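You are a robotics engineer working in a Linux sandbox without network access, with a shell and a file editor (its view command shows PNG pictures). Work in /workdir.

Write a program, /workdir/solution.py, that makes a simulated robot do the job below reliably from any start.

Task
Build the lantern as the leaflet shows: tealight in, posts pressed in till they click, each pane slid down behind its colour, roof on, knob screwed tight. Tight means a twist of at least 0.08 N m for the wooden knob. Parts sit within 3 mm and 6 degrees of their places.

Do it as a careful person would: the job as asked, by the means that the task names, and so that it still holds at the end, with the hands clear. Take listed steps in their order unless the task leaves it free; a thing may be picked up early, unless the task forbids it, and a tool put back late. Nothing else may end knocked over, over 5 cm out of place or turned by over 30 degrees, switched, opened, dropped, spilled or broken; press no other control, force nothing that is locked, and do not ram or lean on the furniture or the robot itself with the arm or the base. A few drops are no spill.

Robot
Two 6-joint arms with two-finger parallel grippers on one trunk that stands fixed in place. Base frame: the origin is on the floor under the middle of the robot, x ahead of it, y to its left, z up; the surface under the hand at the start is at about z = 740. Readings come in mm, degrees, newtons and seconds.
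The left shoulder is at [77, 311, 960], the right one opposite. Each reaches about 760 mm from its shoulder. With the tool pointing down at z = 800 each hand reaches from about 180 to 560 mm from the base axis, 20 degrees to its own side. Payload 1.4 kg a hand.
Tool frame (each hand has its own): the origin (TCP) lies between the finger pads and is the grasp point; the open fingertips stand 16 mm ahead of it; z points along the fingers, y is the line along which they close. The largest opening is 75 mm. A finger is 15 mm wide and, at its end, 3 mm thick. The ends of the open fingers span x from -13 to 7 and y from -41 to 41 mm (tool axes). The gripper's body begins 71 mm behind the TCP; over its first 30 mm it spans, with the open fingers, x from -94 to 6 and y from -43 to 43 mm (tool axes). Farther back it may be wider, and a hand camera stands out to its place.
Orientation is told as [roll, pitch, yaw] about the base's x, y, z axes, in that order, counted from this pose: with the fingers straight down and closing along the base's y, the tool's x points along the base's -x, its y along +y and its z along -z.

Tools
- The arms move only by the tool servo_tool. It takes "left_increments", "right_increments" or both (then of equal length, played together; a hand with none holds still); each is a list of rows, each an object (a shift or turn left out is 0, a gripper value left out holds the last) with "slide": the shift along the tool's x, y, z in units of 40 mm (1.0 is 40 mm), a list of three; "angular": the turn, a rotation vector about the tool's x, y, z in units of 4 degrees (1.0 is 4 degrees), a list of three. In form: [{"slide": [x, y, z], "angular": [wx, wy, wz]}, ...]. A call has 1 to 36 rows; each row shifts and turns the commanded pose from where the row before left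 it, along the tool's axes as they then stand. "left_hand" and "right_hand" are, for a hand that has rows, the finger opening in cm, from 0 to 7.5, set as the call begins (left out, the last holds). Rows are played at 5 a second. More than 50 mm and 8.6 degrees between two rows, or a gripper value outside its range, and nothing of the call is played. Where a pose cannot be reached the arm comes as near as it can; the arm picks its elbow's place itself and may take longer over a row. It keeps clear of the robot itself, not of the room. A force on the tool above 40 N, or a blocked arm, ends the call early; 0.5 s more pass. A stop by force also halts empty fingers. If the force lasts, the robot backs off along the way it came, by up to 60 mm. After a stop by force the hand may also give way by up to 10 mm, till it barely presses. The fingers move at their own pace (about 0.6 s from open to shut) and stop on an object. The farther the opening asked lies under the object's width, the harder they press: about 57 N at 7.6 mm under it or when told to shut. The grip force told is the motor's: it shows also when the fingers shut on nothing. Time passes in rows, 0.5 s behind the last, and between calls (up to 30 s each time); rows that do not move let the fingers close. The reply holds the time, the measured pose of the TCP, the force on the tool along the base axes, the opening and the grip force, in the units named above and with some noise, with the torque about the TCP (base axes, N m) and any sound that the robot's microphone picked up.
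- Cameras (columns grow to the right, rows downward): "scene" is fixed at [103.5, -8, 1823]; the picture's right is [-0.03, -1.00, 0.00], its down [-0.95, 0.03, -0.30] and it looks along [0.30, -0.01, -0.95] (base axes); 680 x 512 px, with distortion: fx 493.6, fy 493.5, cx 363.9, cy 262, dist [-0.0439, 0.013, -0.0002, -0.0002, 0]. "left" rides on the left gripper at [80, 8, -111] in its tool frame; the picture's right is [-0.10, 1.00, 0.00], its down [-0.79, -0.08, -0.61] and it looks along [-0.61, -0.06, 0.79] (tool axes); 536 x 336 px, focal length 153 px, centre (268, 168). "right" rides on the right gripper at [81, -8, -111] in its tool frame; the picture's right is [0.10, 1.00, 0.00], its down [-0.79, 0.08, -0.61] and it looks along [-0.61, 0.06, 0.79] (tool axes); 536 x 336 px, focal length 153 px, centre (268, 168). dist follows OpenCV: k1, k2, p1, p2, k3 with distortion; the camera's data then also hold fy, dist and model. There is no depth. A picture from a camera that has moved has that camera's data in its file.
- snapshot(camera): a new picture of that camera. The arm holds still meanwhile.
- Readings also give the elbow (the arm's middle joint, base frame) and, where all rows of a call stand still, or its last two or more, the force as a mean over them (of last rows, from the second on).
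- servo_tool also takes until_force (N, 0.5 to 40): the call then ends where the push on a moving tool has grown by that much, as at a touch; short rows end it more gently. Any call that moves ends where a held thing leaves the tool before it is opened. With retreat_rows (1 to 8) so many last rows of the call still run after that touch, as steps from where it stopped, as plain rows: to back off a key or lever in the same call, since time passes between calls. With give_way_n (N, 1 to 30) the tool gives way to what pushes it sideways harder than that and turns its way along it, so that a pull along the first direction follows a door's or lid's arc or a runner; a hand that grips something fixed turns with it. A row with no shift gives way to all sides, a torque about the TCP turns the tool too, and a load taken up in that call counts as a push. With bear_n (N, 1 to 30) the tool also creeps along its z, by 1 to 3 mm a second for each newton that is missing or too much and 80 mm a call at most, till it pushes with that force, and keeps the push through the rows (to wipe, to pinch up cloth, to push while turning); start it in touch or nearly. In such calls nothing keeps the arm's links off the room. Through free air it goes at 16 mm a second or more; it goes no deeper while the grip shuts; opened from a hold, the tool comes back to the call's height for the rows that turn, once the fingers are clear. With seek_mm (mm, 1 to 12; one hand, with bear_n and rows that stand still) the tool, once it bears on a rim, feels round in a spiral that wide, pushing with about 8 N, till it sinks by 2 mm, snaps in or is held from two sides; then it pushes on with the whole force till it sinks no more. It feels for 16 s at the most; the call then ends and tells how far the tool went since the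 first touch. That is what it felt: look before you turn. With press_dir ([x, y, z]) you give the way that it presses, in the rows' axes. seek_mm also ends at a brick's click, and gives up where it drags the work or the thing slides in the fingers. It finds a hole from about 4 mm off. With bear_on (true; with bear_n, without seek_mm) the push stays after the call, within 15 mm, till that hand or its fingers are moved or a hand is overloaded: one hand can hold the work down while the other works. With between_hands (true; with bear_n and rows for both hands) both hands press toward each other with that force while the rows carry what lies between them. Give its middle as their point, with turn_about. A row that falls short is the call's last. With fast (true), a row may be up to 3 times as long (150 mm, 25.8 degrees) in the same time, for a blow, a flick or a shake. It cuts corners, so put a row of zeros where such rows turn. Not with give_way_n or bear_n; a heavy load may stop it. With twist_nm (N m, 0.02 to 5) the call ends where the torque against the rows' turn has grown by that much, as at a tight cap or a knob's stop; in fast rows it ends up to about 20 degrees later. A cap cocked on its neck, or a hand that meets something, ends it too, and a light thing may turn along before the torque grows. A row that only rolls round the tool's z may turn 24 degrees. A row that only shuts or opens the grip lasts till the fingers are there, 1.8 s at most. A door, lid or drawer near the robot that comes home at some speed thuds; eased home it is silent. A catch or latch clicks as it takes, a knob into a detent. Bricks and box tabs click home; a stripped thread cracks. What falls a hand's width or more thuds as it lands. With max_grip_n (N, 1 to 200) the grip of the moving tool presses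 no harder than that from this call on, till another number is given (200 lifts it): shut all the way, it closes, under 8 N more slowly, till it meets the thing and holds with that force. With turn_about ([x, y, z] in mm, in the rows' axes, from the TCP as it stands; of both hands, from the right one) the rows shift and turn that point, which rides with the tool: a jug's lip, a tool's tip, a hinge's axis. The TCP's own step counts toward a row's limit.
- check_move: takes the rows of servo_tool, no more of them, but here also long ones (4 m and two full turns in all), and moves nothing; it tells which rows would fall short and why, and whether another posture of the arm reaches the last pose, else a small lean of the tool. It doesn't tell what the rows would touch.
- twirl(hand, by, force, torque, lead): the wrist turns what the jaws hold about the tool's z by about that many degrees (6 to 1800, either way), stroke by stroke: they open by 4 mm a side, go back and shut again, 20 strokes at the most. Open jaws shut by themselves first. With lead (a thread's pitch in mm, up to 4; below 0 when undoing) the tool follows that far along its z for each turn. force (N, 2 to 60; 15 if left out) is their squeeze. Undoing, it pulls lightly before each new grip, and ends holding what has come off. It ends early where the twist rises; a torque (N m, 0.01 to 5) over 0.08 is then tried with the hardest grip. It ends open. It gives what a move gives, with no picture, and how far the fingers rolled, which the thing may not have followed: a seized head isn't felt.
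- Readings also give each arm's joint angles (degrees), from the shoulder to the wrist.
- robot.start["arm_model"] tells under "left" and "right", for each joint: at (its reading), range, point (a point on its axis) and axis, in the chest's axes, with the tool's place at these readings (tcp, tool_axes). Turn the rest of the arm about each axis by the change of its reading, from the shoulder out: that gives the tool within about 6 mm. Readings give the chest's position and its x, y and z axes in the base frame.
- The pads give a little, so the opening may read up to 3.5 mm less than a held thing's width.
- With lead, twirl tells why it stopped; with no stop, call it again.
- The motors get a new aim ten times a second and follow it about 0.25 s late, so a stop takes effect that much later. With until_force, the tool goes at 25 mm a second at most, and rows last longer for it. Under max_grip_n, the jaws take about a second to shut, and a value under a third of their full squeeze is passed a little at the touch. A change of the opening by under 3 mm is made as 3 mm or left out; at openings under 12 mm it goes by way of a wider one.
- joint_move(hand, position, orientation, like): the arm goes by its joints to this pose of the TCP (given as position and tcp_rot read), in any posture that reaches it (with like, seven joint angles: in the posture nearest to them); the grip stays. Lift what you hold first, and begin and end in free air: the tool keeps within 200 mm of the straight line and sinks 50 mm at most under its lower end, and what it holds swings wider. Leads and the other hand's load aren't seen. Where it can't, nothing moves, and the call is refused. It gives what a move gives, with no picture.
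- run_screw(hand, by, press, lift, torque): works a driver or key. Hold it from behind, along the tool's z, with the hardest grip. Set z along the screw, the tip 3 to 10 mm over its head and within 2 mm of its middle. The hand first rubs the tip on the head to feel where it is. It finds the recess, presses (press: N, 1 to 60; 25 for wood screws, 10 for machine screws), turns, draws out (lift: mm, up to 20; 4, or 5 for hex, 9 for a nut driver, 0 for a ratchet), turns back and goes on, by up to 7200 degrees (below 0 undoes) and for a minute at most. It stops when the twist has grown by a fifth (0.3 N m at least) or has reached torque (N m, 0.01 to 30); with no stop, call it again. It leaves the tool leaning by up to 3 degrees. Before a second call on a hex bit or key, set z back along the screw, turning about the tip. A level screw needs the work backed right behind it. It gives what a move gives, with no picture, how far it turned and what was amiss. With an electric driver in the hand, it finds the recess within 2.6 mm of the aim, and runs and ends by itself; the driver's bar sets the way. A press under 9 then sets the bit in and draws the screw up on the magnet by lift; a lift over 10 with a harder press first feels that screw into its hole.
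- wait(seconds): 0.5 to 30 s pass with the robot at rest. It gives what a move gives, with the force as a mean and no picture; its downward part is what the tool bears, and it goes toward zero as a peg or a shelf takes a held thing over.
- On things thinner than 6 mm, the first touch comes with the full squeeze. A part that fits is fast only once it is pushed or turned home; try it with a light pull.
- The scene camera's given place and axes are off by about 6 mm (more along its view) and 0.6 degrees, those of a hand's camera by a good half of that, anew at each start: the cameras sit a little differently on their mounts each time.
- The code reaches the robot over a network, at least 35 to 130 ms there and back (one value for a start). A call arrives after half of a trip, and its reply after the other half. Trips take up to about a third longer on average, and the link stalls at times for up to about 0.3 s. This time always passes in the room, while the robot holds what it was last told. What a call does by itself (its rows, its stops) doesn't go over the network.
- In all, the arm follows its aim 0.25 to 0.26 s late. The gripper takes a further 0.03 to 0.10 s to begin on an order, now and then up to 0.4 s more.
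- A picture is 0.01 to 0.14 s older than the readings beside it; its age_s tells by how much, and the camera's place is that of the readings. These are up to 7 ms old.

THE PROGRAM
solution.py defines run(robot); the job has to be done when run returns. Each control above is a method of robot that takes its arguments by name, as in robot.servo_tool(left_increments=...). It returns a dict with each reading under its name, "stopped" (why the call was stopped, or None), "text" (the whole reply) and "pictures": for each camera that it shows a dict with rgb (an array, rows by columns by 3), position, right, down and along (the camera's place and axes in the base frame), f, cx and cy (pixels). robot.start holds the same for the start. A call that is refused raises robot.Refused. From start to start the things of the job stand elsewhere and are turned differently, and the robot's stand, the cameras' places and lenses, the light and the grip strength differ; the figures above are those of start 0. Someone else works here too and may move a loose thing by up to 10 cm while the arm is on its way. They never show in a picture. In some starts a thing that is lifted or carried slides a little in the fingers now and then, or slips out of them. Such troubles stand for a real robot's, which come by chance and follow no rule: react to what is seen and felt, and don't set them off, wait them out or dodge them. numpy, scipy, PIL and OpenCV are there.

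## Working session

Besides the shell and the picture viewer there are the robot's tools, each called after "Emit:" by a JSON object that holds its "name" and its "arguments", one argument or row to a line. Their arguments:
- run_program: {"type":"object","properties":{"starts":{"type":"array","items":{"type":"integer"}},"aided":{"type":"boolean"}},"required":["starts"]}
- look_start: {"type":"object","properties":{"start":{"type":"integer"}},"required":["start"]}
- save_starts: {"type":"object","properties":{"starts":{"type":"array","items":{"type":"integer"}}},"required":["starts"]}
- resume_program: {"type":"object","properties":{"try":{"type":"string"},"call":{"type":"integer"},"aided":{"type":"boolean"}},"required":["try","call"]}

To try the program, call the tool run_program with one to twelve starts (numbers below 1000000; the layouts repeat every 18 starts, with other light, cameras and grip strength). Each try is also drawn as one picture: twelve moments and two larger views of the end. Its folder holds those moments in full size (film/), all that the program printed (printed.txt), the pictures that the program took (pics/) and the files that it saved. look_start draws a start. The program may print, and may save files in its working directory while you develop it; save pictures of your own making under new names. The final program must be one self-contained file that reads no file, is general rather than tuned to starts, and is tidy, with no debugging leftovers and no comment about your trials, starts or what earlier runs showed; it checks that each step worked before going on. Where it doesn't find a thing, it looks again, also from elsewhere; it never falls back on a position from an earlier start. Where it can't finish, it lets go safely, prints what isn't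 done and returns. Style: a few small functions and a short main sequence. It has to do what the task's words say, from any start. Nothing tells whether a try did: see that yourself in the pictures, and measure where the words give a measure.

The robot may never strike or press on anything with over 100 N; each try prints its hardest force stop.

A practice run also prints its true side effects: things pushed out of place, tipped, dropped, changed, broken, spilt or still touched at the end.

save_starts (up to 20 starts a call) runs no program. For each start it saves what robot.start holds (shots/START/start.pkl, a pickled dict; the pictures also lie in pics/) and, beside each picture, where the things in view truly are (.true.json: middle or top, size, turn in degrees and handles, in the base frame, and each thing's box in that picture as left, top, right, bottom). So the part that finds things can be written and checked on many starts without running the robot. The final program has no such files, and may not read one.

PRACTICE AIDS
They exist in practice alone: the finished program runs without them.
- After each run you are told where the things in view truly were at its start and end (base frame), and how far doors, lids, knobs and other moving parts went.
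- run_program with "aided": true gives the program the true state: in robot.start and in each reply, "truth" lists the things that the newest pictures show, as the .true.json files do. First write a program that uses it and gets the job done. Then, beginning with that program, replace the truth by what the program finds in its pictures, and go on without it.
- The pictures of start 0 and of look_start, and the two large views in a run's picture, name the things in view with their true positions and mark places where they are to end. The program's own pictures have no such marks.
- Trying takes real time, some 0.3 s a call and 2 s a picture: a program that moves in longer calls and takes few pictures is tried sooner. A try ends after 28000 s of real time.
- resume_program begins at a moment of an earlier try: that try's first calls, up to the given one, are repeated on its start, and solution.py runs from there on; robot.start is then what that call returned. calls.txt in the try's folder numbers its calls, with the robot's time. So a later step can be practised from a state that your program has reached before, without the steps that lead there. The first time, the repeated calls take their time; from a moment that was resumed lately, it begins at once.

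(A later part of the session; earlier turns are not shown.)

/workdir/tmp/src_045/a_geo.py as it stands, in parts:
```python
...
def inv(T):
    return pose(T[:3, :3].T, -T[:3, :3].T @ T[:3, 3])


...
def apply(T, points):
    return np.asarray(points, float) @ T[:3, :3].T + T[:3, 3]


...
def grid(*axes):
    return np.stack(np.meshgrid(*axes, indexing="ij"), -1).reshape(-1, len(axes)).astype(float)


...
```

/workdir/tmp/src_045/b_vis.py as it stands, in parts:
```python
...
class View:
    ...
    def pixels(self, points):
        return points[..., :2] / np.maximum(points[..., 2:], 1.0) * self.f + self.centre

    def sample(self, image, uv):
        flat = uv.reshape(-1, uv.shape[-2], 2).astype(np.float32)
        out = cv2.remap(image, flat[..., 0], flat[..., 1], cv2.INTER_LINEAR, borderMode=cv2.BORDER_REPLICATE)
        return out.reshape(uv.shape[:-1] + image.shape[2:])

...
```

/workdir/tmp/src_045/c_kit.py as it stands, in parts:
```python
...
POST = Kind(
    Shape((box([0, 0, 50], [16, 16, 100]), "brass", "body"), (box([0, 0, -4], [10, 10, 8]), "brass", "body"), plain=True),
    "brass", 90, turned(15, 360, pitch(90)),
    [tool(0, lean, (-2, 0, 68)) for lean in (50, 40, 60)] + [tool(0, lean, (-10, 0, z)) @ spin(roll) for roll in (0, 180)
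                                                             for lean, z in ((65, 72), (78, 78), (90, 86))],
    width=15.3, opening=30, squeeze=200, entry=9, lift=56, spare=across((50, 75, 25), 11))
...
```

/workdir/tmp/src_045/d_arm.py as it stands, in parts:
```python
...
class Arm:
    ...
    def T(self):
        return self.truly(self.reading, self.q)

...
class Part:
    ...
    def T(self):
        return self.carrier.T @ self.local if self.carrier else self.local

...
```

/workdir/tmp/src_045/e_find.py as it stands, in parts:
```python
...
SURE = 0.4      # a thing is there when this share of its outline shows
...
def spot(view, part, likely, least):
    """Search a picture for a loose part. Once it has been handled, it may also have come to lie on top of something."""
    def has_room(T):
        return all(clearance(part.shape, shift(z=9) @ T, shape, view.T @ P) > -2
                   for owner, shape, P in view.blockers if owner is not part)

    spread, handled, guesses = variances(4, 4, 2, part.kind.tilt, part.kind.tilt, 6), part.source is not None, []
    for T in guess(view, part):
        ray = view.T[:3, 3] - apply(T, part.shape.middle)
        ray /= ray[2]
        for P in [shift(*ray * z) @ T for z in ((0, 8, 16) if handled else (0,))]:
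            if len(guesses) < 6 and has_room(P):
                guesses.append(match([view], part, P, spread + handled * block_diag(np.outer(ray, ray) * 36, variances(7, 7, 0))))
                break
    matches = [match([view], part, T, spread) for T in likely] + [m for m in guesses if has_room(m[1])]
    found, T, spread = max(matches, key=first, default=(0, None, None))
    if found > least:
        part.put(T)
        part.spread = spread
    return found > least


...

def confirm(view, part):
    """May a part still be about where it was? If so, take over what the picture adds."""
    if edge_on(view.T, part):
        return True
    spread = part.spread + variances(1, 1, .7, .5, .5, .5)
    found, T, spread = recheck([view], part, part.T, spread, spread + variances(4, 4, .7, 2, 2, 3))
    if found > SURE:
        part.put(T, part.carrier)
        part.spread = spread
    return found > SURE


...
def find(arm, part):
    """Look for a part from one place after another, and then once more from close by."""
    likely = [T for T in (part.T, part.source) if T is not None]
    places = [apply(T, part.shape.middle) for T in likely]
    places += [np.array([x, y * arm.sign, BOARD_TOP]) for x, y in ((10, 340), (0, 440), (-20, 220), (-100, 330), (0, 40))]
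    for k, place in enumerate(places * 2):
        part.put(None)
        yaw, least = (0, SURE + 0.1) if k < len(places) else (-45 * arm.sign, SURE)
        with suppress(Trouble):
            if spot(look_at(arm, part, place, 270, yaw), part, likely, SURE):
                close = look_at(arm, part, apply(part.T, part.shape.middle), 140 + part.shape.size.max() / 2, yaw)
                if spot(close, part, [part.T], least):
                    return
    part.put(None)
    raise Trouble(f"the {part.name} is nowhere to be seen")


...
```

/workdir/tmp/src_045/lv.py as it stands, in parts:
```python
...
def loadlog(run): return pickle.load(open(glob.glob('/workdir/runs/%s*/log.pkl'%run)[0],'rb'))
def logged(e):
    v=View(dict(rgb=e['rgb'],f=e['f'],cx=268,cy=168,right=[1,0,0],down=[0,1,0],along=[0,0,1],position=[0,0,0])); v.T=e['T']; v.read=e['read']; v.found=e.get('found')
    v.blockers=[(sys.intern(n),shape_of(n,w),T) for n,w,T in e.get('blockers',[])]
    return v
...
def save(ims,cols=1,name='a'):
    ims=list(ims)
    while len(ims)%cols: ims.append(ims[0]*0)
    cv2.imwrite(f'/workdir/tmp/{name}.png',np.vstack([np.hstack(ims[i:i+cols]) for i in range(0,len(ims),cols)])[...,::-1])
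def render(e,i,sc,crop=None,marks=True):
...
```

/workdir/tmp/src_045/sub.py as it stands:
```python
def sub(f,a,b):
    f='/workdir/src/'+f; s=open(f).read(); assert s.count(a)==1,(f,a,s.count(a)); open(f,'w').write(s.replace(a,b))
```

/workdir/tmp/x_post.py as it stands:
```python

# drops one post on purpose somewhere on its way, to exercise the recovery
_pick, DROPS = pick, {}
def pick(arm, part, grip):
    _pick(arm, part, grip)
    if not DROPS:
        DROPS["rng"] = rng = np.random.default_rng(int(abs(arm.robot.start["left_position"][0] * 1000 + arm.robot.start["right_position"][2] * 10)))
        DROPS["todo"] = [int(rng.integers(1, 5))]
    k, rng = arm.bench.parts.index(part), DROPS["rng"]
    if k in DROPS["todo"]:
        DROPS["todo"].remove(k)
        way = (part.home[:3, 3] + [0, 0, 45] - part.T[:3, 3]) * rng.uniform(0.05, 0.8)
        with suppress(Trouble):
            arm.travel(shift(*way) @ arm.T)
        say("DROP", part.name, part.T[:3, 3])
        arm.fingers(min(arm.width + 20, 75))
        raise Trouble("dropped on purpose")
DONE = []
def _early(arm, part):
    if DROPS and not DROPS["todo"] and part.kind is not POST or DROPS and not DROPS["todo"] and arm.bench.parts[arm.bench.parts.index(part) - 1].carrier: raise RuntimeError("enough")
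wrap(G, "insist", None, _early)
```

Emit:
{"name": "run_program", "arguments": {
  "starts": [100,101,102,103,104,105,106,107],
  "aided": true
}}

```text
start 100: the program ran to its end; ended at 314 s after 233 calls; force stops 0; side effects: none; picture: runs/046_start100/film.png
truly, at the start (base frame, mm): beeswax tealight middle [572.0, -417.0, 747.0], turned 124.0 degrees; red glass pane middle [442.0, -265.0, 798.0], turned -90.0 degrees; blue glass pane middle [542.0, -150.0, 798.0], turned -90.0 degrees; yellow glass pane middle [442.0, -155.0, 798.0], turned -90.0 degrees; green glass pane middle [542.0, -260.0, 798.0], turned -90.0 degrees; lantern roof middle [449.0, 230.0, 777.0], turned -82.0 degrees; grooved lantern post middle [553.0, 325.0, 807.0], turned -90.0 degrees; grooved lantern post middle [553.0, 265.0, 807.0], turned -90.0 degrees; grooved lantern post middle [553.0, 205.0, 807.0], turned -90.0 degrees; grooved lantern post middle [553.0, 145.0, 807.0], turned -90.0 degrees; wooden knob middle [503.0, 444.0, 753.0], turned 98.0 degrees; purple moon cloth middle [418.0, 605.0, 763.0], its own corners [[350.0, 643.0, 740.0], [337.0, 532.0, 741.0], [557.0, 514.0, 740.0], [476.0, 714.0, 740.0]], 38% lying open
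truly, at the end (base frame, mm): beeswax tealight middle [485.0, 11.0, 771.0], turned -156.0 degrees; red glass pane middle [442.0, -265.0, 798.0], turned -90.0 degrees; blue glass pane middle [542.0, -150.0, 798.0], turned -90.0 degrees; yellow glass pane middle [442.0, -155.0, 798.0], turned -90.0 degrees; green glass pane middle [542.0, -260.0, 798.0], turned -90.0 degrees; lantern roof middle [449.0, 230.0, 777.0], turned -82.0 degrees; grooved lantern post middle [553.0, 325.0, 807.0], turned -90.0 degrees; grooved lantern post middle [315.0, 225.0, 748.0], turned 0.0 degrees; grooved lantern post middle [529.0, 54.0, 814.0], turned -90.0 degrees; grooved lantern post middle [529.0, -34.0, 814.0], turned -90.0 degrees; wooden knob middle [503.0, 444.0, 753.0], turned 98.0 degrees; slate lantern base middle [485.0, 10.0, 759.0], turned -90.0 degrees; lantern board middle [485.0, 10.0, 752.0], turned -90.0 degrees; lantern leaflet middle [724.0, 13.0, 873.0], turned -88.0 degrees
 73.9 83.3 79.1 71.5 74.2 85.6]
[230 302s]   plan post 8.1 yaw 88 lean -29 -> yaw -0 lean 65 cpu 38
[231 308s]     swing l [-166.3  244.9   44. ] yaw 87 lean -29 lag [1.  1.1 0.9]
[232 308s]     look l 72 0.70 jump [ 0.5 -0.6 -0.3 -0.  -0.1  0. ] base [-0.1  0.   0.2]
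[232 308s]      confirm post [72] 0.12 (0.12 0.19) moved [-3.3 -0.3  1.2  2.2  1.3  1.7] | est [-171.8  216.9  -20.4] true [-170.  215.  -21.] tilt 90
the post is not where it was; trying again
Stopped, as the post could not be fitted. Not fitted: post, post, yellow pane, green pane, red pane, blue pane, roof, knob.
[233 314s]     swing l [-71.3 191.5 198.7] yaw -65 lean 56 lag [-1.3  1.5 -1.3]
[233 314s] END cpu 38 wall 446

start 101: the program ran to its end; ended at 403 s after 354 calls; force stops 0; side effects: none; picture: runs/046_start101/film.png
truly, at the start (base frame, mm): beeswax tealight middle [567.0, -467.0, 747.0], turned -112.0 degrees; red glass pane middle [442.0, -265.0, 798.0], turned -90.0 degrees; blue glass pane middle [542.0, -150.0, 798.0], turned -90.0 degrees; yellow glass pane middle [442.0, -155.0, 798.0], turned -90.0 degrees; green glass pane middle [542.0, -260.0, 798.0], turned -90.0 degrees; lantern roof middle [449.0, 230.0, 777.0], turned -82.0 degrees; grooved lantern post middle [553.0, 325.0, 807.0], turned -90.0 degrees; grooved lantern post middle [553.0, 265.0, 807.0], turned -90.0 degrees; grooved lantern post middle [553.0, 205.0, 807.0], turned -90.0 degrees; grooved lantern post middle [553.0, 145.0, 807.0], turned -90.0 degrees; wooden knob middle [496.0, 343.0, 762.0], turned 116.0 degrees; purple moon cloth middle [418.0, 605.0, 763.0], its own corners [[350.0, 643.0, 740.0], [337.0, 532.0, 741.0], [557.0, 514.0, 740.0], [476.0, 714.0, 740.0]], 38% lying open
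truly, at the end (base frame, mm): beeswax tealight middle [485.0, 9.0, 771.0], turned -133.0 degrees; red glass pane middle [442.0, -265.0, 798.0], turned -90.0 degrees; blue glass pane middle [542.0, -150.0, 798.0], turned -90.0 degrees; yellow glass pane middle [442.0, -155.0, 798.0], turned -90.0 degrees; green glass pane middle [542.0, -260.0, 798.0], turned -90.0 degrees; lantern roof middle [449.0, 230.0, 777.0], turned -82.0 degrees; grooved lantern post middle [553.0, 325.0, 807.0], turned -90.0 degrees; grooved lantern post middle [553.0, 265.0, 807.0], turned -90.0 degrees; grooved lantern post middle [553.0, 205.0, 807.0], turned -90.0 degrees; grooved lantern post middle [317.0, 208.0, 748.0], turned -30.0 degrees; wooden knob middle [496.0, 343.0, 762.0], turned 116.0 degrees; slate lantern base middle [485.0, 10.0, 759.0], turned -90.0 degrees; lantern board middle [485.0, 10.0, 752.0], turned -90.0 degrees; lantern leaflet middle [727.0, 56.0, 873.0], turned -91.0 degrees
4 70.2 72.5 69.5]
[351 392s]   plan post 7.4 yaw 58 lean -28 -> yaw -0 lean 65 cpu 53
[352 398s]     swing l [-145.2  221.1   43.6] yaw 58 lean -28 lag [0.2 0.2 0.2]
[353 398s]     look l 100 0.78 jump [ 1.  -0.8 -0.1  0.3 -0.6  0. ] base [ 0.5 -0.4  0.2]
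[353 398s]      confirm post [100] 0.12 (0.00 0.12) moved [-7.5  1.   0.3  0.7 -1.2  3.3] | est [-166.7  199.5  -31.3] true [-168.  198.  -21.] tilt 90
the post is not where it was; trying again
Stopped, as the post could not be fitted. Not fitted: post, post, post, post, yellow pane, green pane, red pane, blue pane, roof, knob.
[354 403s]     swing l [-70.6 191.1 198.2] yaw -65 lean 56 lag [-0.6  1.3 -2. ]
[354 403s] END cpu 54 wall 567

start 102: the program ran to its end; ended at 221 s after 154 calls; force stops 0; side effects: none; picture: runs/046_start102/film.png
truly, at the start (base frame, mm): beeswax tealight middle [413.0, -453.0, 747.0], turned -86.0 degrees; red glass pane middle [442.0, -265.0, 798.0], turned -90.0 degrees; blue glass pane middle [542.0, -150.0, 798.0], turned -90.0 degrees; yellow glass pane middle [442.0, -155.0, 798.0], turned -90.0 degrees; green glass pane middle [542.0, -260.0, 798.0], turned -90.0 degrees; lantern roof middle [449.0, 230.0, 777.0], turned -82.0 degrees; grooved lantern post middle [553.0, 325.0, 807.0], turned -90.0 degrees; grooved lantern post middle [553.0, 265.0, 807.0], turned -90.0 degrees; grooved lantern post middle [553.0, 205.0, 807.0], turned -90.0 degrees; grooved lantern post middle [553.0, 145.0, 807.0], turned -90.0 degrees; wooden knob middle [493.0, 391.0, 762.0], turned 45.0 degrees; purple moon cloth middle [418.0, 605.0, 763.0], its own corners [[350.0, 643.0, 740.0], [337.0, 532.0, 741.0], [557.0, 514.0, 740.0], [476.0, 714.0, 740.0]], 38% lying open
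truly, at the end (base frame, mm): beeswax tealight middle [484.0, 10.0, 771.0], turned -147.0 degrees; red glass pane middle [442.0, -265.0, 798.0], turned -90.0 degrees; blue glass pane middle [542.0, -150.0, 798.0], turned -90.0 degrees; yellow glass pane middle [442.0, -155.0, 798.0], turned -90.0 degrees; green glass pane middle [542.0, -260.0, 798.0], turned -90.0 degrees; lantern roof middle [449.0, 230.0, 777.0], turned -82.0 degrees; grooved lantern post middle [553.0, 325.0, 807.0], turned -90.0 degrees; grooved lantern post middle [553.0, 265.0, 807.0], turned -90.0 degrees; grooved lantern post middle [553.0, 205.0, 807.0], turned -90.0 degrees; grooved lantern post middle [314.0, 211.0, 748.0], turned -179.0 degrees; wooden knob middle [493.0, 391.0, 762.0], turned 45.0 degrees; slate lantern base middle [485.0, 10.0, 759.0], turned -90.0 degrees; lantern board middle [485.0, 10.0, 752.0], turned -90.0 degrees; lantern leaflet middle [719.0, 85.0, 873.0], turned -91.0 degrees
7.5 58.9 57.3 78.2]
[151 209s]   plan post 4.7 yaw 91 lean -24 -> yaw -0 lean 65 cpu 32
[152 215s]     swing l [-169.6  228.2   45.1] yaw 91 lean -24 lag [-0.6  0.7 -0.1]
[153 215s]     look l 52 0.70 jump [ 0.1 -0.1  0.1  0.1 -0.   0. ] base [0.5 0.2 0.1]
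[153 215s]      confirm post [52] 0.32 (0.32 0.32) moved [-2.7  0.3  2.1  0.5  4.5  0.4] | est [-170.9  201.9  -21.5] true [-171.  201.  -21.] tilt 90
the post is not where it was; trying again
Stopped, as the post could not be fitted. Not fitted: post, post, post, post, yellow pane, green pane, red pane, blue pane, roof, knob.
[154 220s]     swing l [-70.6 191.8 199.2] yaw -65 lean 56 lag [-0.4  1.8 -1. ]
[154 220s] END cpu 32 wall 274

start 103: the program ran to its end; ended at 282 s after 252 calls; force stops 0; side effects: none; picture: runs/046_start103/film.png
truly, at the start (base frame, mm): beeswax tealight middle [525.0, -355.0, 756.0], turned -90.0 degrees; red glass pane middle [442.0, -265.0, 798.0], turned -90.0 degrees; blue glass pane middle [542.0, -150.0, 798.0], turned -90.0 degrees; yellow glass pane middle [442.0, -155.0, 798.0], turned -90.0 degrees; green glass pane middle [542.0, -260.0, 798.0], turned -90.0 degrees; lantern roof middle [449.0, 230.0, 777.0], turned -82.0 degrees; grooved lantern post middle [553.0, 325.0, 807.0], turned -90.0 degrees; grooved lantern post middle [553.0, 265.0, 807.0], turned -90.0 degrees; grooved lantern post middle [553.0, 205.0, 807.0], turned -90.0 degrees; grooved lantern post middle [553.0, 145.0, 807.0], turned -90.0 degrees; wooden knob middle [505.0, 380.0, 766.0], turned -90.0 degrees; purple moon cloth middle [418.0, 605.0, 763.0], its own corners [[350.0, 643.0, 740.0], [337.0, 532.0, 741.0], [557.0, 514.0, 740.0], [476.0, 714.0, 740.0]], 38% lying open
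truly, at the end (base frame, mm): beeswax tealight middle [484.0, 11.0, 771.0], turned -109.0 degrees; red glass pane middle [442.0, -265.0, 798.0], turned -90.0 degrees; blue glass pane middle [542.0, -150.0, 798.0], turned -90.0 degrees; yellow glass pane middle [442.0, -155.0, 798.0], turned -90.0 degrees; green glass pane middle [538.0, -260.0, 798.0], turned -90.0 degrees; lantern roof middle [449.0, 230.0, 777.0], turned -82.0 degrees; grooved lantern post middle [573.0, 242.0, 770.0], turned 0.0 degrees; grooved lantern post middle [441.0, -34.0, 814.0], turned -90.0 degrees; grooved lantern post middle [529.0, 54.0, 814.0], turned -89.0 degrees; grooved lantern post middle [529.0, -34.0, 814.0], turned -90.0 degrees; wooden knob middle [505.0, 380.0, 766.0], turned -90.0 degrees; slate lantern base middle [485.0, 10.0, 759.0], turned -90.0 degrees; lantern board middle [485.0, 10.0, 752.0], turned -90.0 degrees; lantern leaflet middle [721.0, 62.0, 873.0], turned -91.0 degrees
[249 275s]    spot post 78 True [ 68.3 172.3  -7.5 -56.2  74.6  58.1] [52.5 45.1 43.2 49.7 51.2 41.9 51.8  0.5]
[250 277s]     swing l [ 57.4 218.9  59.3] yaw -1 lean 25 lag [-1.2  0.2  0.4]
[251 277s]     look l 79 0.81 jump [-0.1  0.5  0.  -0.  -0.  -0. ] base [-0.1 -0.1 -0.1]
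[251 277s]    spot post 79 True [101.8 257.8 -11.2  81.9  59.4 -83.2] [50.4 54.5 44.8 47.4 42.  41.  46.7]
[251 277s]   plan post inf  cpu 48
no grip takes the post to its place; trying again
Stopped, as the post could not be fitted. Not fitted: post, yellow pane, green pane, red pane, blue pane, roof, knob.
[252 282s]     swing l [-67.5 190.2 200.2] yaw -65 lean 56 lag [2.4 0.3 0.3]
[252 282s] END cpu 48 wall 448

start 104: the program ran to its end; ended at 270 s after 197 calls; force stops 0; side effects: none; picture: runs/046_start104/film.png
truly, at the start (base frame, mm): beeswax tealight middle [542.0, -376.0, 756.0], turned 125.0 degrees; red glass pane middle [442.0, -265.0, 798.0], turned -90.0 degrees; blue glass pane middle [542.0, -150.0, 798.0], turned -90.0 degrees; yellow glass pane middle [442.0, -155.0, 798.0], turned -90.0 degrees; green glass pane middle [542.0, -260.0, 798.0], turned -90.0 degrees; lantern roof middle [449.0, 230.0, 777.0], turned -82.0 degrees; grooved lantern post middle [553.0, 325.0, 807.0], turned -90.0 degrees; grooved lantern post middle [553.0, 265.0, 807.0], turned -90.0 degrees; grooved lantern post middle [553.0, 205.0, 807.0], turned -90.0 degrees; grooved lantern post middle [553.0, 145.0, 807.0], turned -90.0 degrees; wooden knob middle [498.0, 350.0, 762.0], turned -66.0 degrees; purple moon cloth middle [418.0, 605.0, 763.0], its own corners [[350.0, 643.0, 740.0], [337.0, 532.0, 741.0], [557.0, 514.0, 740.0], [476.0, 714.0, 740.0]], 38% lying open
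truly, at the end (base frame, mm): beeswax tealight middle [486.0, 10.0, 771.0], turned -176.0 degrees; red glass pane middle [442.0, -265.0, 798.0], turned -90.0 degrees; blue glass pane middle [542.0, -150.0, 798.0], turned -90.0 degrees; yellow glass pane middle [442.0, -155.0, 798.0], turned -90.0 degrees; green glass pane middle [542.0, -260.0, 798.0], turned -90.0 degrees; lantern roof middle [449.0, 230.0, 777.0], turned -82.0 degrees; grooved lantern post middle [553.0, 325.0, 807.0], turned -90.0 degrees; grooved lantern post middle [553.0, 265.0, 807.0], turned -90.0 degrees; grooved lantern post middle [553.0, 205.0, 807.0], turned -90.0 degrees; grooved lantern post middle [319.0, 208.0, 748.0], turned -30.0 degrees; wooden knob middle [498.0, 350.0, 762.0], turned -66.0 degrees; slate lantern base middle [485.0, 10.0, 759.0], turned -90.0 degrees; lantern board middle [485.0, 10.0, 752.0], turned -90.0 degrees; lantern leaflet middle [712.0, 8.0, 873.0], turned -91.0 degrees
6 54.  50.5 65.8]
[194 258s]   plan post 6.3 yaw 59 lean -27 -> yaw 0 lean 65 cpu 38
[195 264s]     swing l [-150.5  221.1   43.8] yaw 59 lean -27 lag [ 0.3  0.5 -0.2]
[196 264s]     look l 65 0.76 jump [ 0.1  0.  -0.   0.  -0.   0. ] base [ 0.1 -0.2  0.1]
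[196 264s]      confirm post [65] 0.25 (0.25 0.26) moved [-2.7  0.5  1.5  4.   1.   1.7] | est [-167.1  198.5  -21.1] true [-166.  198.  -21.] tilt 90
the post is not where it was; trying again
Stopped, as the post could not be fitted. Not fitted: post, post, post, post, yellow pane, green pane, red pane, blue pane, roof, knob.
[197 270s]     swing l [-71.  190.6 197.7] yaw -65 lean 56 lag [-1.1  0.7 -2.3]
[197 270s] END cpu 38 wall 366

start 105: the program ran to its end; ended at 255 s after 190 calls; force stops 0; side effects: none; picture: runs/046_start105/film.png
truly, at the start (base frame, mm): beeswax tealight middle [438.0, -445.0, 747.0], turned -28.0 degrees; red glass pane middle [442.0, -265.0, 798.0], turned -90.0 degrees; blue glass pane middle [542.0, -150.0, 798.0], turned -90.0 degrees; yellow glass pane middle [442.0, -155.0, 798.0], turned -90.0 degrees; green glass pane middle [542.0, -260.0, 798.0], turned -90.0 degrees; lantern roof middle [447.0, 247.0, 777.0], turned 101.0 degrees; grooved lantern post middle [553.0, 325.0, 807.0], turned -90.0 degrees; grooved lantern post middle [553.0, 265.0, 807.0], turned -90.0 degrees; grooved lantern post middle [553.0, 205.0, 807.0], turned -90.0 degrees; grooved lantern post middle [553.0, 145.0, 807.0], turned -90.0 degrees; wooden knob middle [502.0, 437.0, 753.0], turned -177.0 degrees; purple moon cloth middle [418.0, 605.0, 763.0], its own corners [[350.0, 643.0, 740.0], [337.0, 532.0, 741.0], [557.0, 514.0, 740.0], [476.0, 714.0, 740.0]], 38% lying open
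truly, at the end (base frame, mm): beeswax tealight middle [486.0, 10.0, 771.0], turned -47.0 degrees; red glass pane middle [442.0, -265.0, 798.0], turned -90.0 degrees; blue glass pane middle [542.0, -150.0, 798.0], turned -90.0 degrees; yellow glass pane middle [442.0, -155.0, 798.0], turned -90.0 degrees; green glass pane middle [542.0, -260.0, 798.0], turned -90.0 degrees; lantern roof middle [447.0, 247.0, 777.0], turned 101.0 degrees; grooved lantern post middle [553.0, 382.0, 763.0], turned 90.0 degrees; grooved lantern post middle [552.0, 324.0, 783.0], turned -90.0 degrees; grooved lantern post middle [606.0, 215.0, 748.0], turned 5.0 degrees; grooved lantern post middle [529.0, -34.0, 814.0], turned 180.0 degrees; wooden knob middle [502.0, 437.0, 753.0], turned -177.0 degrees; slate lantern base middle [485.0, 10.0, 759.0], turned -90.0 degrees; lantern board middle [485.0, 10.0, 752.0], turned -90.0 degrees; lantern leaflet middle [722.0, 31.0, 873.0], turned -90.0 degrees
8 76.1 61.3 49.5 47.5 67.2]
[188 249s]   plan post inf  cpu 42
no grip takes the post to its place; trying again
Stopped, as the post could not be fitted. Not fitted: post, post, post, yellow pane, green pane, red pane, blue pane, roof, knob.
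[188 249s]     swing lack 1.31 2 [ 50.  336.2  78.1]
[188 249s]     swing lack 0.81 3 [ 54.4 344.   98.2]
[188 249s]     swing lack 0.62 3 [ 58.4 348.1 107.9]
[188 249s]     swing lack 0.33 3 [ 36.1 349.6  86.3]
[188 249s]     swing lack 0.42 3 [ 38.9 350.  112.3]
[189 252s]     swing l [ 49.5 386.  124.1] yaw -8 lean 26 lag [-0.6 -0.3 -4.1]
[190 255s]     swing l [-71.9 190.9 197.7] yaw -65 lean 55 lag [-1.8  0.8 -2.4]
[190 255s] END cpu 43 wall 370

start 106: the program ran to its end; ended at 297 s after 235 calls; force stops 0; side effects: none; picture: runs/046_start106/film.png
truly, at the start (base frame, mm): beeswax tealight middle [476.0, -462.0, 747.0], turned 174.0 degrees; red glass pane middle [442.0, -265.0, 798.0], turned -90.0 degrees; blue glass pane middle [542.0, -150.0, 798.0], turned -90.0 degrees; yellow glass pane middle [442.0, -155.0, 798.0], turned -90.0 degrees; green glass pane middle [542.0, -260.0, 798.0], turned -90.0 degrees; lantern roof middle [449.0, 230.0, 777.0], turned -82.0 degrees; grooved lantern post middle [553.0, 325.0, 807.0], turned -90.0 degrees; grooved lantern post middle [553.0, 265.0, 807.0], turned -90.0 degrees; grooved lantern post middle [553.0, 205.0, 807.0], turned -90.0 degrees; grooved lantern post middle [553.0, 145.0, 807.0], turned -90.0 degrees; wooden knob middle [505.0, 380.0, 766.0], turned -90.0 degrees; purple moon cloth middle [418.0, 605.0, 763.0], its own corners [[350.0, 643.0, 740.0], [337.0, 532.0, 741.0], [557.0, 514.0, 740.0], [476.0, 714.0, 740.0]], 38% lying open
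truly, at the end (base frame, mm): beeswax tealight middle [485.0, 10.0, 771.0], turned -127.0 degrees; red glass pane middle [442.0, -265.0, 798.0], turned -90.0 degrees; blue glass pane middle [542.0, -150.0, 798.0], turned -90.0 degrees; yellow glass pane middle [442.0, -155.0, 798.0], turned -90.0 degrees; green glass pane middle [542.0, -260.0, 798.0], turned -90.0 degrees; lantern roof middle [449.0, 230.0, 777.0], turned -82.0 degrees; grooved lantern post middle [553.0, 325.0, 807.0], turned -90.0 degrees; grooved lantern post middle [395.0, 25.0, 768.0], turned -65.0 degrees; grooved lantern post middle [529.0, 54.0, 814.0], turned -90.0 degrees; grooved lantern post middle [529.0, -34.0, 814.0], turned -90.0 degrees; wooden knob middle [505.0, 380.0, 766.0], turned -90.0 degrees; slate lantern base middle [485.0, 10.0, 759.0], turned -90.0 degrees; lantern board middle [485.0, 10.0, 752.0], turned -90.0 degrees; lantern leaflet middle [716.0, 0.0, 873.0], turned -88.0 degrees
]    spot post 78 True [ -7.1 272.1   3.2  65.4  77.3 -57.7] [42.  46.5 43.6 45.7 38.1 40.5 62.6 38.6]
[233 291s]     swing l [  1.5 228.5  68.4] yaw 30 lean 10 lag [-0.5 -1.3  0.9]
[234 291s]     look l 79 0.78 jump [ 0.2 -0.6 -0.1  0.1  0.   0.1] base [ 0.1  0.2 -0.1]
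[234 291s]    spot post 79 True [ -7.8 271.2   2.2  64.6  77.1 -57.5] [58.8 50.7 30.9 28.2 29.6 46.9 56.4]
[234 291s]   plan post inf  cpu 59
no grip takes the post to its place; trying again
Stopped, as the post could not be fitted. Not fitted: post, post, yellow pane, green pane, red pane, blue pane, roof, knob.
[235 296s]     swing l [-70.4 191.1 198.6] yaw -65 lean 56 lag [-0.4  1.2 -1.4]
[235 296s] END cpu 60 wall 431

start 107: the program ran to its end; ended at 315 s after 268 calls; force stops 0; side effects: none; picture: runs/046_start107/film.png
truly, at the start (base frame, mm): beeswax tealight middle [534.0, -398.0, 754.0], turned -126.0 degrees; red glass pane middle [442.0, -265.0, 798.0], turned -90.0 degrees; blue glass pane middle [542.0, -150.0, 798.0], turned -90.0 degrees; yellow glass pane middle [442.0, -155.0, 798.0], turned -90.0 degrees; green glass pane middle [542.0, -260.0, 798.0], turned -90.0 degrees; lantern roof middle [449.0, 230.0, 777.0], turned -82.0 degrees; grooved lantern post middle [553.0, 325.0, 807.0], turned -90.0 degrees; grooved lantern post middle [553.0, 265.0, 807.0], turned -90.0 degrees; grooved lantern post middle [553.0, 205.0, 807.0], turned -90.0 degrees; grooved lantern post middle [553.0, 145.0, 807.0], turned -90.0 degrees; wooden knob middle [494.0, 429.0, 753.0], turned 33.0 degrees; purple moon cloth middle [418.0, 605.0, 763.0], its own corners [[350.0, 643.0, 740.0], [337.0, 532.0, 741.0], [557.0, 514.0, 740.0], [476.0, 714.0, 740.0]], 38% lying open
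truly, at the end (base frame, mm): beeswax tealight middle [486.0, 11.0, 771.0], turned -25.0 degrees; red glass pane middle [442.0, -265.0, 798.0], turned -90.0 degrees; blue glass pane middle [542.0, -150.0, 798.0], turned -90.0 degrees; yellow glass pane middle [442.0, -155.0, 798.0], turned -90.0 degrees; green glass pane middle [542.0, -260.0, 798.0], turned -90.0 degrees; lantern roof middle [449.0, 230.0, 777.0], turned -82.0 degrees; grooved lantern post middle [553.0, 325.0, 807.0], turned -90.0 degrees; grooved lantern post middle [553.0, 265.0, 807.0], turned -90.0 degrees; grooved lantern post middle [529.0, 54.0, 814.0], turned 0.0 degrees; grooved lantern post middle [529.0, -34.0, 814.0], turned -90.0 degrees; wooden knob middle [494.0, 429.0, 753.0], turned 33.0 degrees; slate lantern base middle [485.0, 10.0, 759.0], turned -90.0 degrees; lantern board middle [485.0, 10.0, 752.0], turned -90.0 degrees; lantern leaflet middle [718.0, 4.0, 873.0], turned -91.0 degrees
    build(bench)
    ~~~~~^^^^^^^
  File "solution.py", line 1315, in build
    insist(arm, parts.pop(0))
    ~~~~~~^^^^^^^^^^^^^^^^^^^
  File "solution.py", line 1368, in g
    if before: before(*a, **k)
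               ~~~~~~^^^^^^^^^
  File "solution.py", line 1482, in _early
    if DROPS and not DROPS["todo"] and part.kind is not POST or DROPS and not DROPS["todo"] and arm.bench.parts[arm.bench.parts.index(part) - 1].carrier: raise RuntimeError("enough")
                                                                                                                                                          ^^^^^^^^^^^^^^^^^^^^^^^^^^^^
RuntimeError: enough

[268 315s] END cpu 42 wall 457
```

```bash
cd /workdir; python - <<'E'
import sys; sys.argv=['x']
exec(open('/workdir/src/lv.py').read())
ims=[]
for run,i in (('046_start100',72),('046_start101',100),('046_start102',52),('046_start104',65)):
    log=loadlog(run); ims+= [render(log[i],i,2.6,60,False),render(log[i],i,2.6,60,True)]
save(ims,4)
E
```

```text
(no output)
```

View /workdir/tmp/a.png

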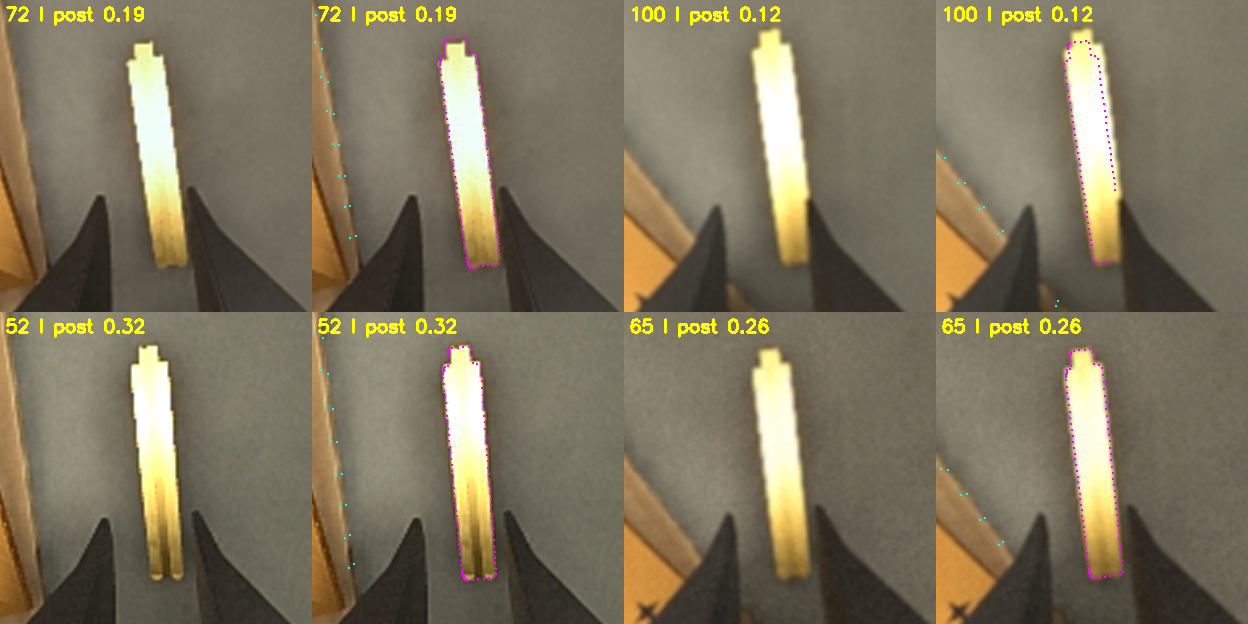

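```bash
cd /workdir; for s in 106 103 101 105; do echo "== $s"; grep -v "look l\|look r\|sink\|swing\|base?" runs/046_start$s/printed.txt | sed -n '/DROP/,$p' | grep "DROP\|spot post\|plan\|trying\|fingers l\|confirm" | cut -c1-165 | head -17; done
```

```text
== 106
[151 158s] DROP post [-24.4  17.8  44.9]
[152 160s]     fingers l 35.3 -> 35.5 0.1
dropped on purpose; trying again
[153 161s]     fingers l 0 -> 0.0 35.7
[166 177s]    spot post 50 False None [33.9 34.6 27.1 22.1 36.6 37.3  6.   0.5]
[168 180s]    spot post 51 True [ 13.4 183.4  -2.9 -71.6  61.7  78.2] [66.2 56.6 66.1 39.7 36.9 31.4  1.1  7.2]
[170 183s]    spot post 52 False [ 13.4 183.4  -2.9 -71.6  61.7  78.2] [54.8 58.6 50.6 31.4 34.  26.4 39.9]
[172 186s]    spot post 53 True [-94.2 268.5   7.   -0.5  97.    8.2] [67.  67.6 69.6 65.4 58.8 49.3  0.8  1.2]
[174 190s]    spot post 54 False [-94.2 268.5   7.   -0.5  97.    8.2] [25.  36.2 28.2 39.5 26.4 39.7 47.6]
[176 194s]    spot post 55 False None [56.5 57.1 59.2 55.4 41.7 41.4  0.   1.1]
[178 197s]    spot post 56 False None [56.2 45.1 48.4 51.5 53.  47.6 15.7  5.3]
[180 200s]    spot post 57 True [ -28.4   23.9    7.  -126.   -19.8  114.2] [53.1 46.2 50.6 45.7 62.3 50.2 20.1  0. ]
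[182 204s]    spot post 58 False [ -28.4   23.9    7.  -126.   -19.8  114.2] [47.5 45.9 47.9 48.8 31.  18.2 31.7]
[184 207s]    spot post 59 True [   1.6 -297.8   -3.7  -85.6   59.1   86.6] [72.1 41.  25.1 40.3 30.7 27.5 15.2  0.8]
[186 211s]    spot post 60 True [-121.9    9.9    2.8  -13.2   87.8   12.4] [36.1 33.6 40.3 40.  37.9 41.   5.5  0. ]
[188 214s]    spot post 61 True [-119.4    8.2   -6.2  -32.3   76.8   -5.3] [49.2 46.2 46.6 47.7 31.6 19.5 40.4]
[188 214s]   plan post inf  cpu 30
== 103
[189 193s] DROP post [ 26.7 221.3  40.1]
[190 195s]     fingers l 35.4 -> 35.4 0.2
dropped on purpose; trying again
[191 197s]     fingers l 0 -> 0.0 37.8
[203 212s]    spot post 60 True [ -13.5  270.6    6.9  126.9    9.2 -120.7] [34.1 37.3 35.7 45.6 32.6 50.1 11.4  0. ]
[205 216s]    spot post 61 True [ 76.1 180.7  -6.3 -58.6  76.5  58.5] [65.5 62.6 70.2 69.6 59.7 62.9 28.7]
[205 216s]   plan post inf  cpu 24
no grip takes the post to its place; trying again
[209 222s]    spot post 62 True [ 66.3 169.6  -7.1 -55.5  75.5  58. ] [46.3 46.3 44.8 42.  37.4 40.9 45.2  0.6]
[211 225s]    spot post 63 False [ 66.3 169.6  -7.1 -55.5  75.5  58. ] [43.8 45.7 42.2 41.5 42.  47.4 46.1]
[213 227s]    spot post 64 True [ 71.6 181.2  -8.6 -55.8  73.7  59.1] [63.6 59.4 62.9 64.4 60.1 58.2 61.6  0. ]
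[215 230s]    spot post 65 True [ 99.  258.9  -9.3  81.3  60.8 -82.5] [50.7 51.9 47.7 46.6 47.7 41.1 45.8]
[215 230s]   plan post inf  cpu 28
no grip takes the post to its place; trying again
[219 234s]    spot post 66 True [101.2 261.2 -10.6  82.3  56.8 -85.6] [49.7 47.7 48.2 39.8 49.4 35.2 47.9  0.9]
[221 237s]    spot post 67 True [ 75.8 178.8 -10.7 -57.2  72.   60.9] [65.  65.7 63.9 63.9 77.1 42.7 61.1]
[221 237s]   plan post inf  cpu 31
== 101
[74 84s] DROP post [49.6 -6.6 43.9]
[75 86s]     fingers l 35.4 -> 35.4 0.0
dropped on purpose; trying again
[76 88s]     fingers l 0 -> 14.9 50.1
[107 116s]     fingers l 30 -> 29.9 0.1
[120 131s]    spot post 37 True [ 36.8 137.1   1.6  -4.3  97.   -4.2] [71.6 74.7 71.5 78.  64.  55.2 38.4 38.3]
[122 136s]    spot post 38 True [ 36.8 139.2  -0.3   1.5  97.3 -10.1] [68.7 24.6 68.7 22.6 46.  70.8 55.9]
[122 136s]   plan post inf  cpu 17
[124 142s]      confirm post [39] 0.70 (0.53 0.70) moved [ 1.9  2.7 -0.4 -1.2 -3.   7.1] | est [ 84.  135.8  -6.4] true [ 75. 137.   1.] tilt 90
[126 144s]      confirm post [40] 0.71 (0.71 0.75) moved [-0.5  1.1  0.5 -0.6  0.2  0.4] | est [ 83.4 137.   -5.9] true [ 75. 137.   1.] tilt 90
[128 145s]      confirm post [41] 0.60 (0.60 0.69) moved [-0.7 -0.   1.3  1.1 -0.6 -0.1] | est [ 82.7 136.9  -4.6] true [ 75. 137.   1.] tilt 90
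[132 149s]     fingers l 0 -> 15.5 50.6
the post sits askew in the fingers; trying again
[138 158s]     fingers l 0 -> 15.5 50.4
[159 181s]     fingers l 30 -> 30.2 0.1
[162 186s]    spot post 44 True [-32.2 153.3  -9.8  99.3  46.1 -87.9] [59.1 51.2 57.4 68.4 60.4 73.4 59.1  3.6]
[164 188s]    spot post 45 True [-30.  153.5 -10.6  99.8  44.5 -87.5] [55.9 60.4 49.7 40.2 33.6 31.7 60.8]
== 105
[110 131s] DROP post [ 56.1 125.   43.8]
[111 133s]     fingers l 35.3 -> 35.3 0.1
dropped on purpose; trying again
[112 135s]     fingers l 0 -> 14.7 58.6
[126 152s]     fingers l 30 -> 30.0 0.0
[139 169s]    spot post 40 True [105.7 246.6 -12.   83.9  47.7 -96.7] [33.7 33.4 39.6 50.5 35.1 45.8  0.   0. ]
[141 172s]    spot post 41 True [108.2 437.2 -23.   75.1  62.  -79.1] [75.  78.3 71.4 76.2 63.9 43.3 10.1]
[141 172s]   plan post inf  cpu 20
no grip takes the post to its place; trying again
[147 181s]    spot post 42 True [123.2 193.8 -22.4 -71.9  63.6  80.9] [47.7 60.5 75.1 76.1 56.  56.1 10.4  1.4]
[152 189s]    spot post 43 True [122.7 192.8 -23.3 -75.3  62.3  83.2] [39.2 36.1 31.8 27.3 38.6 30.4 52.6]
[152 189s]   plan post inf  cpu 24
no grip takes the post to its place; trying again
[157 195s]    spot post 44 True [ 94.4 270.2  -9.4  62.7  77.  -59.3] [50.6 47.9 37.5 36.1 43.8 47.8 43.   6.8]
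[160 200s]    spot post 45 True [112.5 184.  -14.6 -74.   70.   72.9] [45.1 56.1 42.1 42.2 29.6 21.7 47.1]
[160 200s]   plan post inf  cpu 27
no grip takes the post to its place; trying again
```

```bash
cd /workdir; for d in runs/0[2-4]*_start*; do f=$d/printed.txt; if ! grep -q "DROP\|on purpose" $f && ! grep -q "DROP" $d/solution.py; then n=$((n+1)); grep -H "not in the fingers\|thud\|leaves\|left the\|slipped" $f | head -2 | cut -c1-200; fi; done; echo $n
```

```text
runs/024_start2/printed.txt:[437 777s]    !!  ['heard: thud']
runs/036_start52/printed.txt:[150 161s]    !! stopped in row 7 (left hand): the held thing left the tool; the commanded pose is now the measured one []
runs/036_start52/printed.txt:the post is not in the fingers; trying again
runs/037_start52/printed.txt:[148 160s]    !! stopped in row 8 (left hand): the held thing left the tool; the commanded pose is now the measured one []
90
```

```bash
cd /workdir/src; python - <<'E'
exec(open('sub.py').read())
sub('e_find.py','''def confirm(view, part):
''','''def dazzles(view, part):
    """A lying post may mirror the lamp, and then shows white."""
    axis = apply(inv(view.T) @ part.T, grid([0], [0], np.arange(10, 91, 10)))
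    return part.kind is POST and abs(part.T[2, 2]) < 0.5 and view.sample(view.rgb, view.pixels(axis))[:, 1].max() > 190


def confirm(view, part):
''')
sub('e_find.py','''        part.spread = spread
    return found > SURE
''','''        part.spread = spread
    return found > SURE or dazzles(view, part)
''')
sub('e_find.py','''        yaw, least = (0, SURE + 0.1) if k < len(places) else (-45 * arm.sign, SURE)
''','''        yaw, least = (0, 0.65 if part.kind is POST else 0.5) if k < len(places) else (-45 * arm.sign, SURE)
''')
E
cd ..; python - <<'E'
import sys; sys.argv=['x']
exec(open('/workdir/src/lv.py').read())
for run,i in (('046_start100',72),('046_start101',100),('046_start102',52),('046_start104',65),('046_start101',39),('046_start101',41)):
    e=loadlog(run)[i]; v=logged(e); m=e['marks'][0]
    axis = apply(inv(v.T) @ m['T0'], grid([0], [0], np.arange(10, 91, 10)))
    print(v.sample(v.rgb, v.pixels(axis))[:, 1], e['gain'])
E
cd src; ./mk.sh "" ../tmp/x_post.py
```

```text
[253.8 253.9 252.2 253.9 253.6 252.9 225.6 174.6 130.4] [0.9 1.  1. ]
[254.6 252.8 250.8 245.7 231.2 202.8 165.4 122.1  94.2] [1.1 1.1 1. ]
[255.  255.  255.  255.  254.7 235.2 189.  136.  104.4] [1.3 1.3 1.3]
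[255.  254.5 254.5 254.9 255.  246.9 214.1 173.7 139.1] [1.1 1.1 1. ]
[102.1  84.6  66.3  61.   82.2 106.7 112.2 115.8 118.5] [1.1 1.1 1. ]
[60.9 49.2 49.  56.2 58.2 66.9 74.1 79.8 83.8] [1.1 1.1 1. ]
1489 ../solution.py
```

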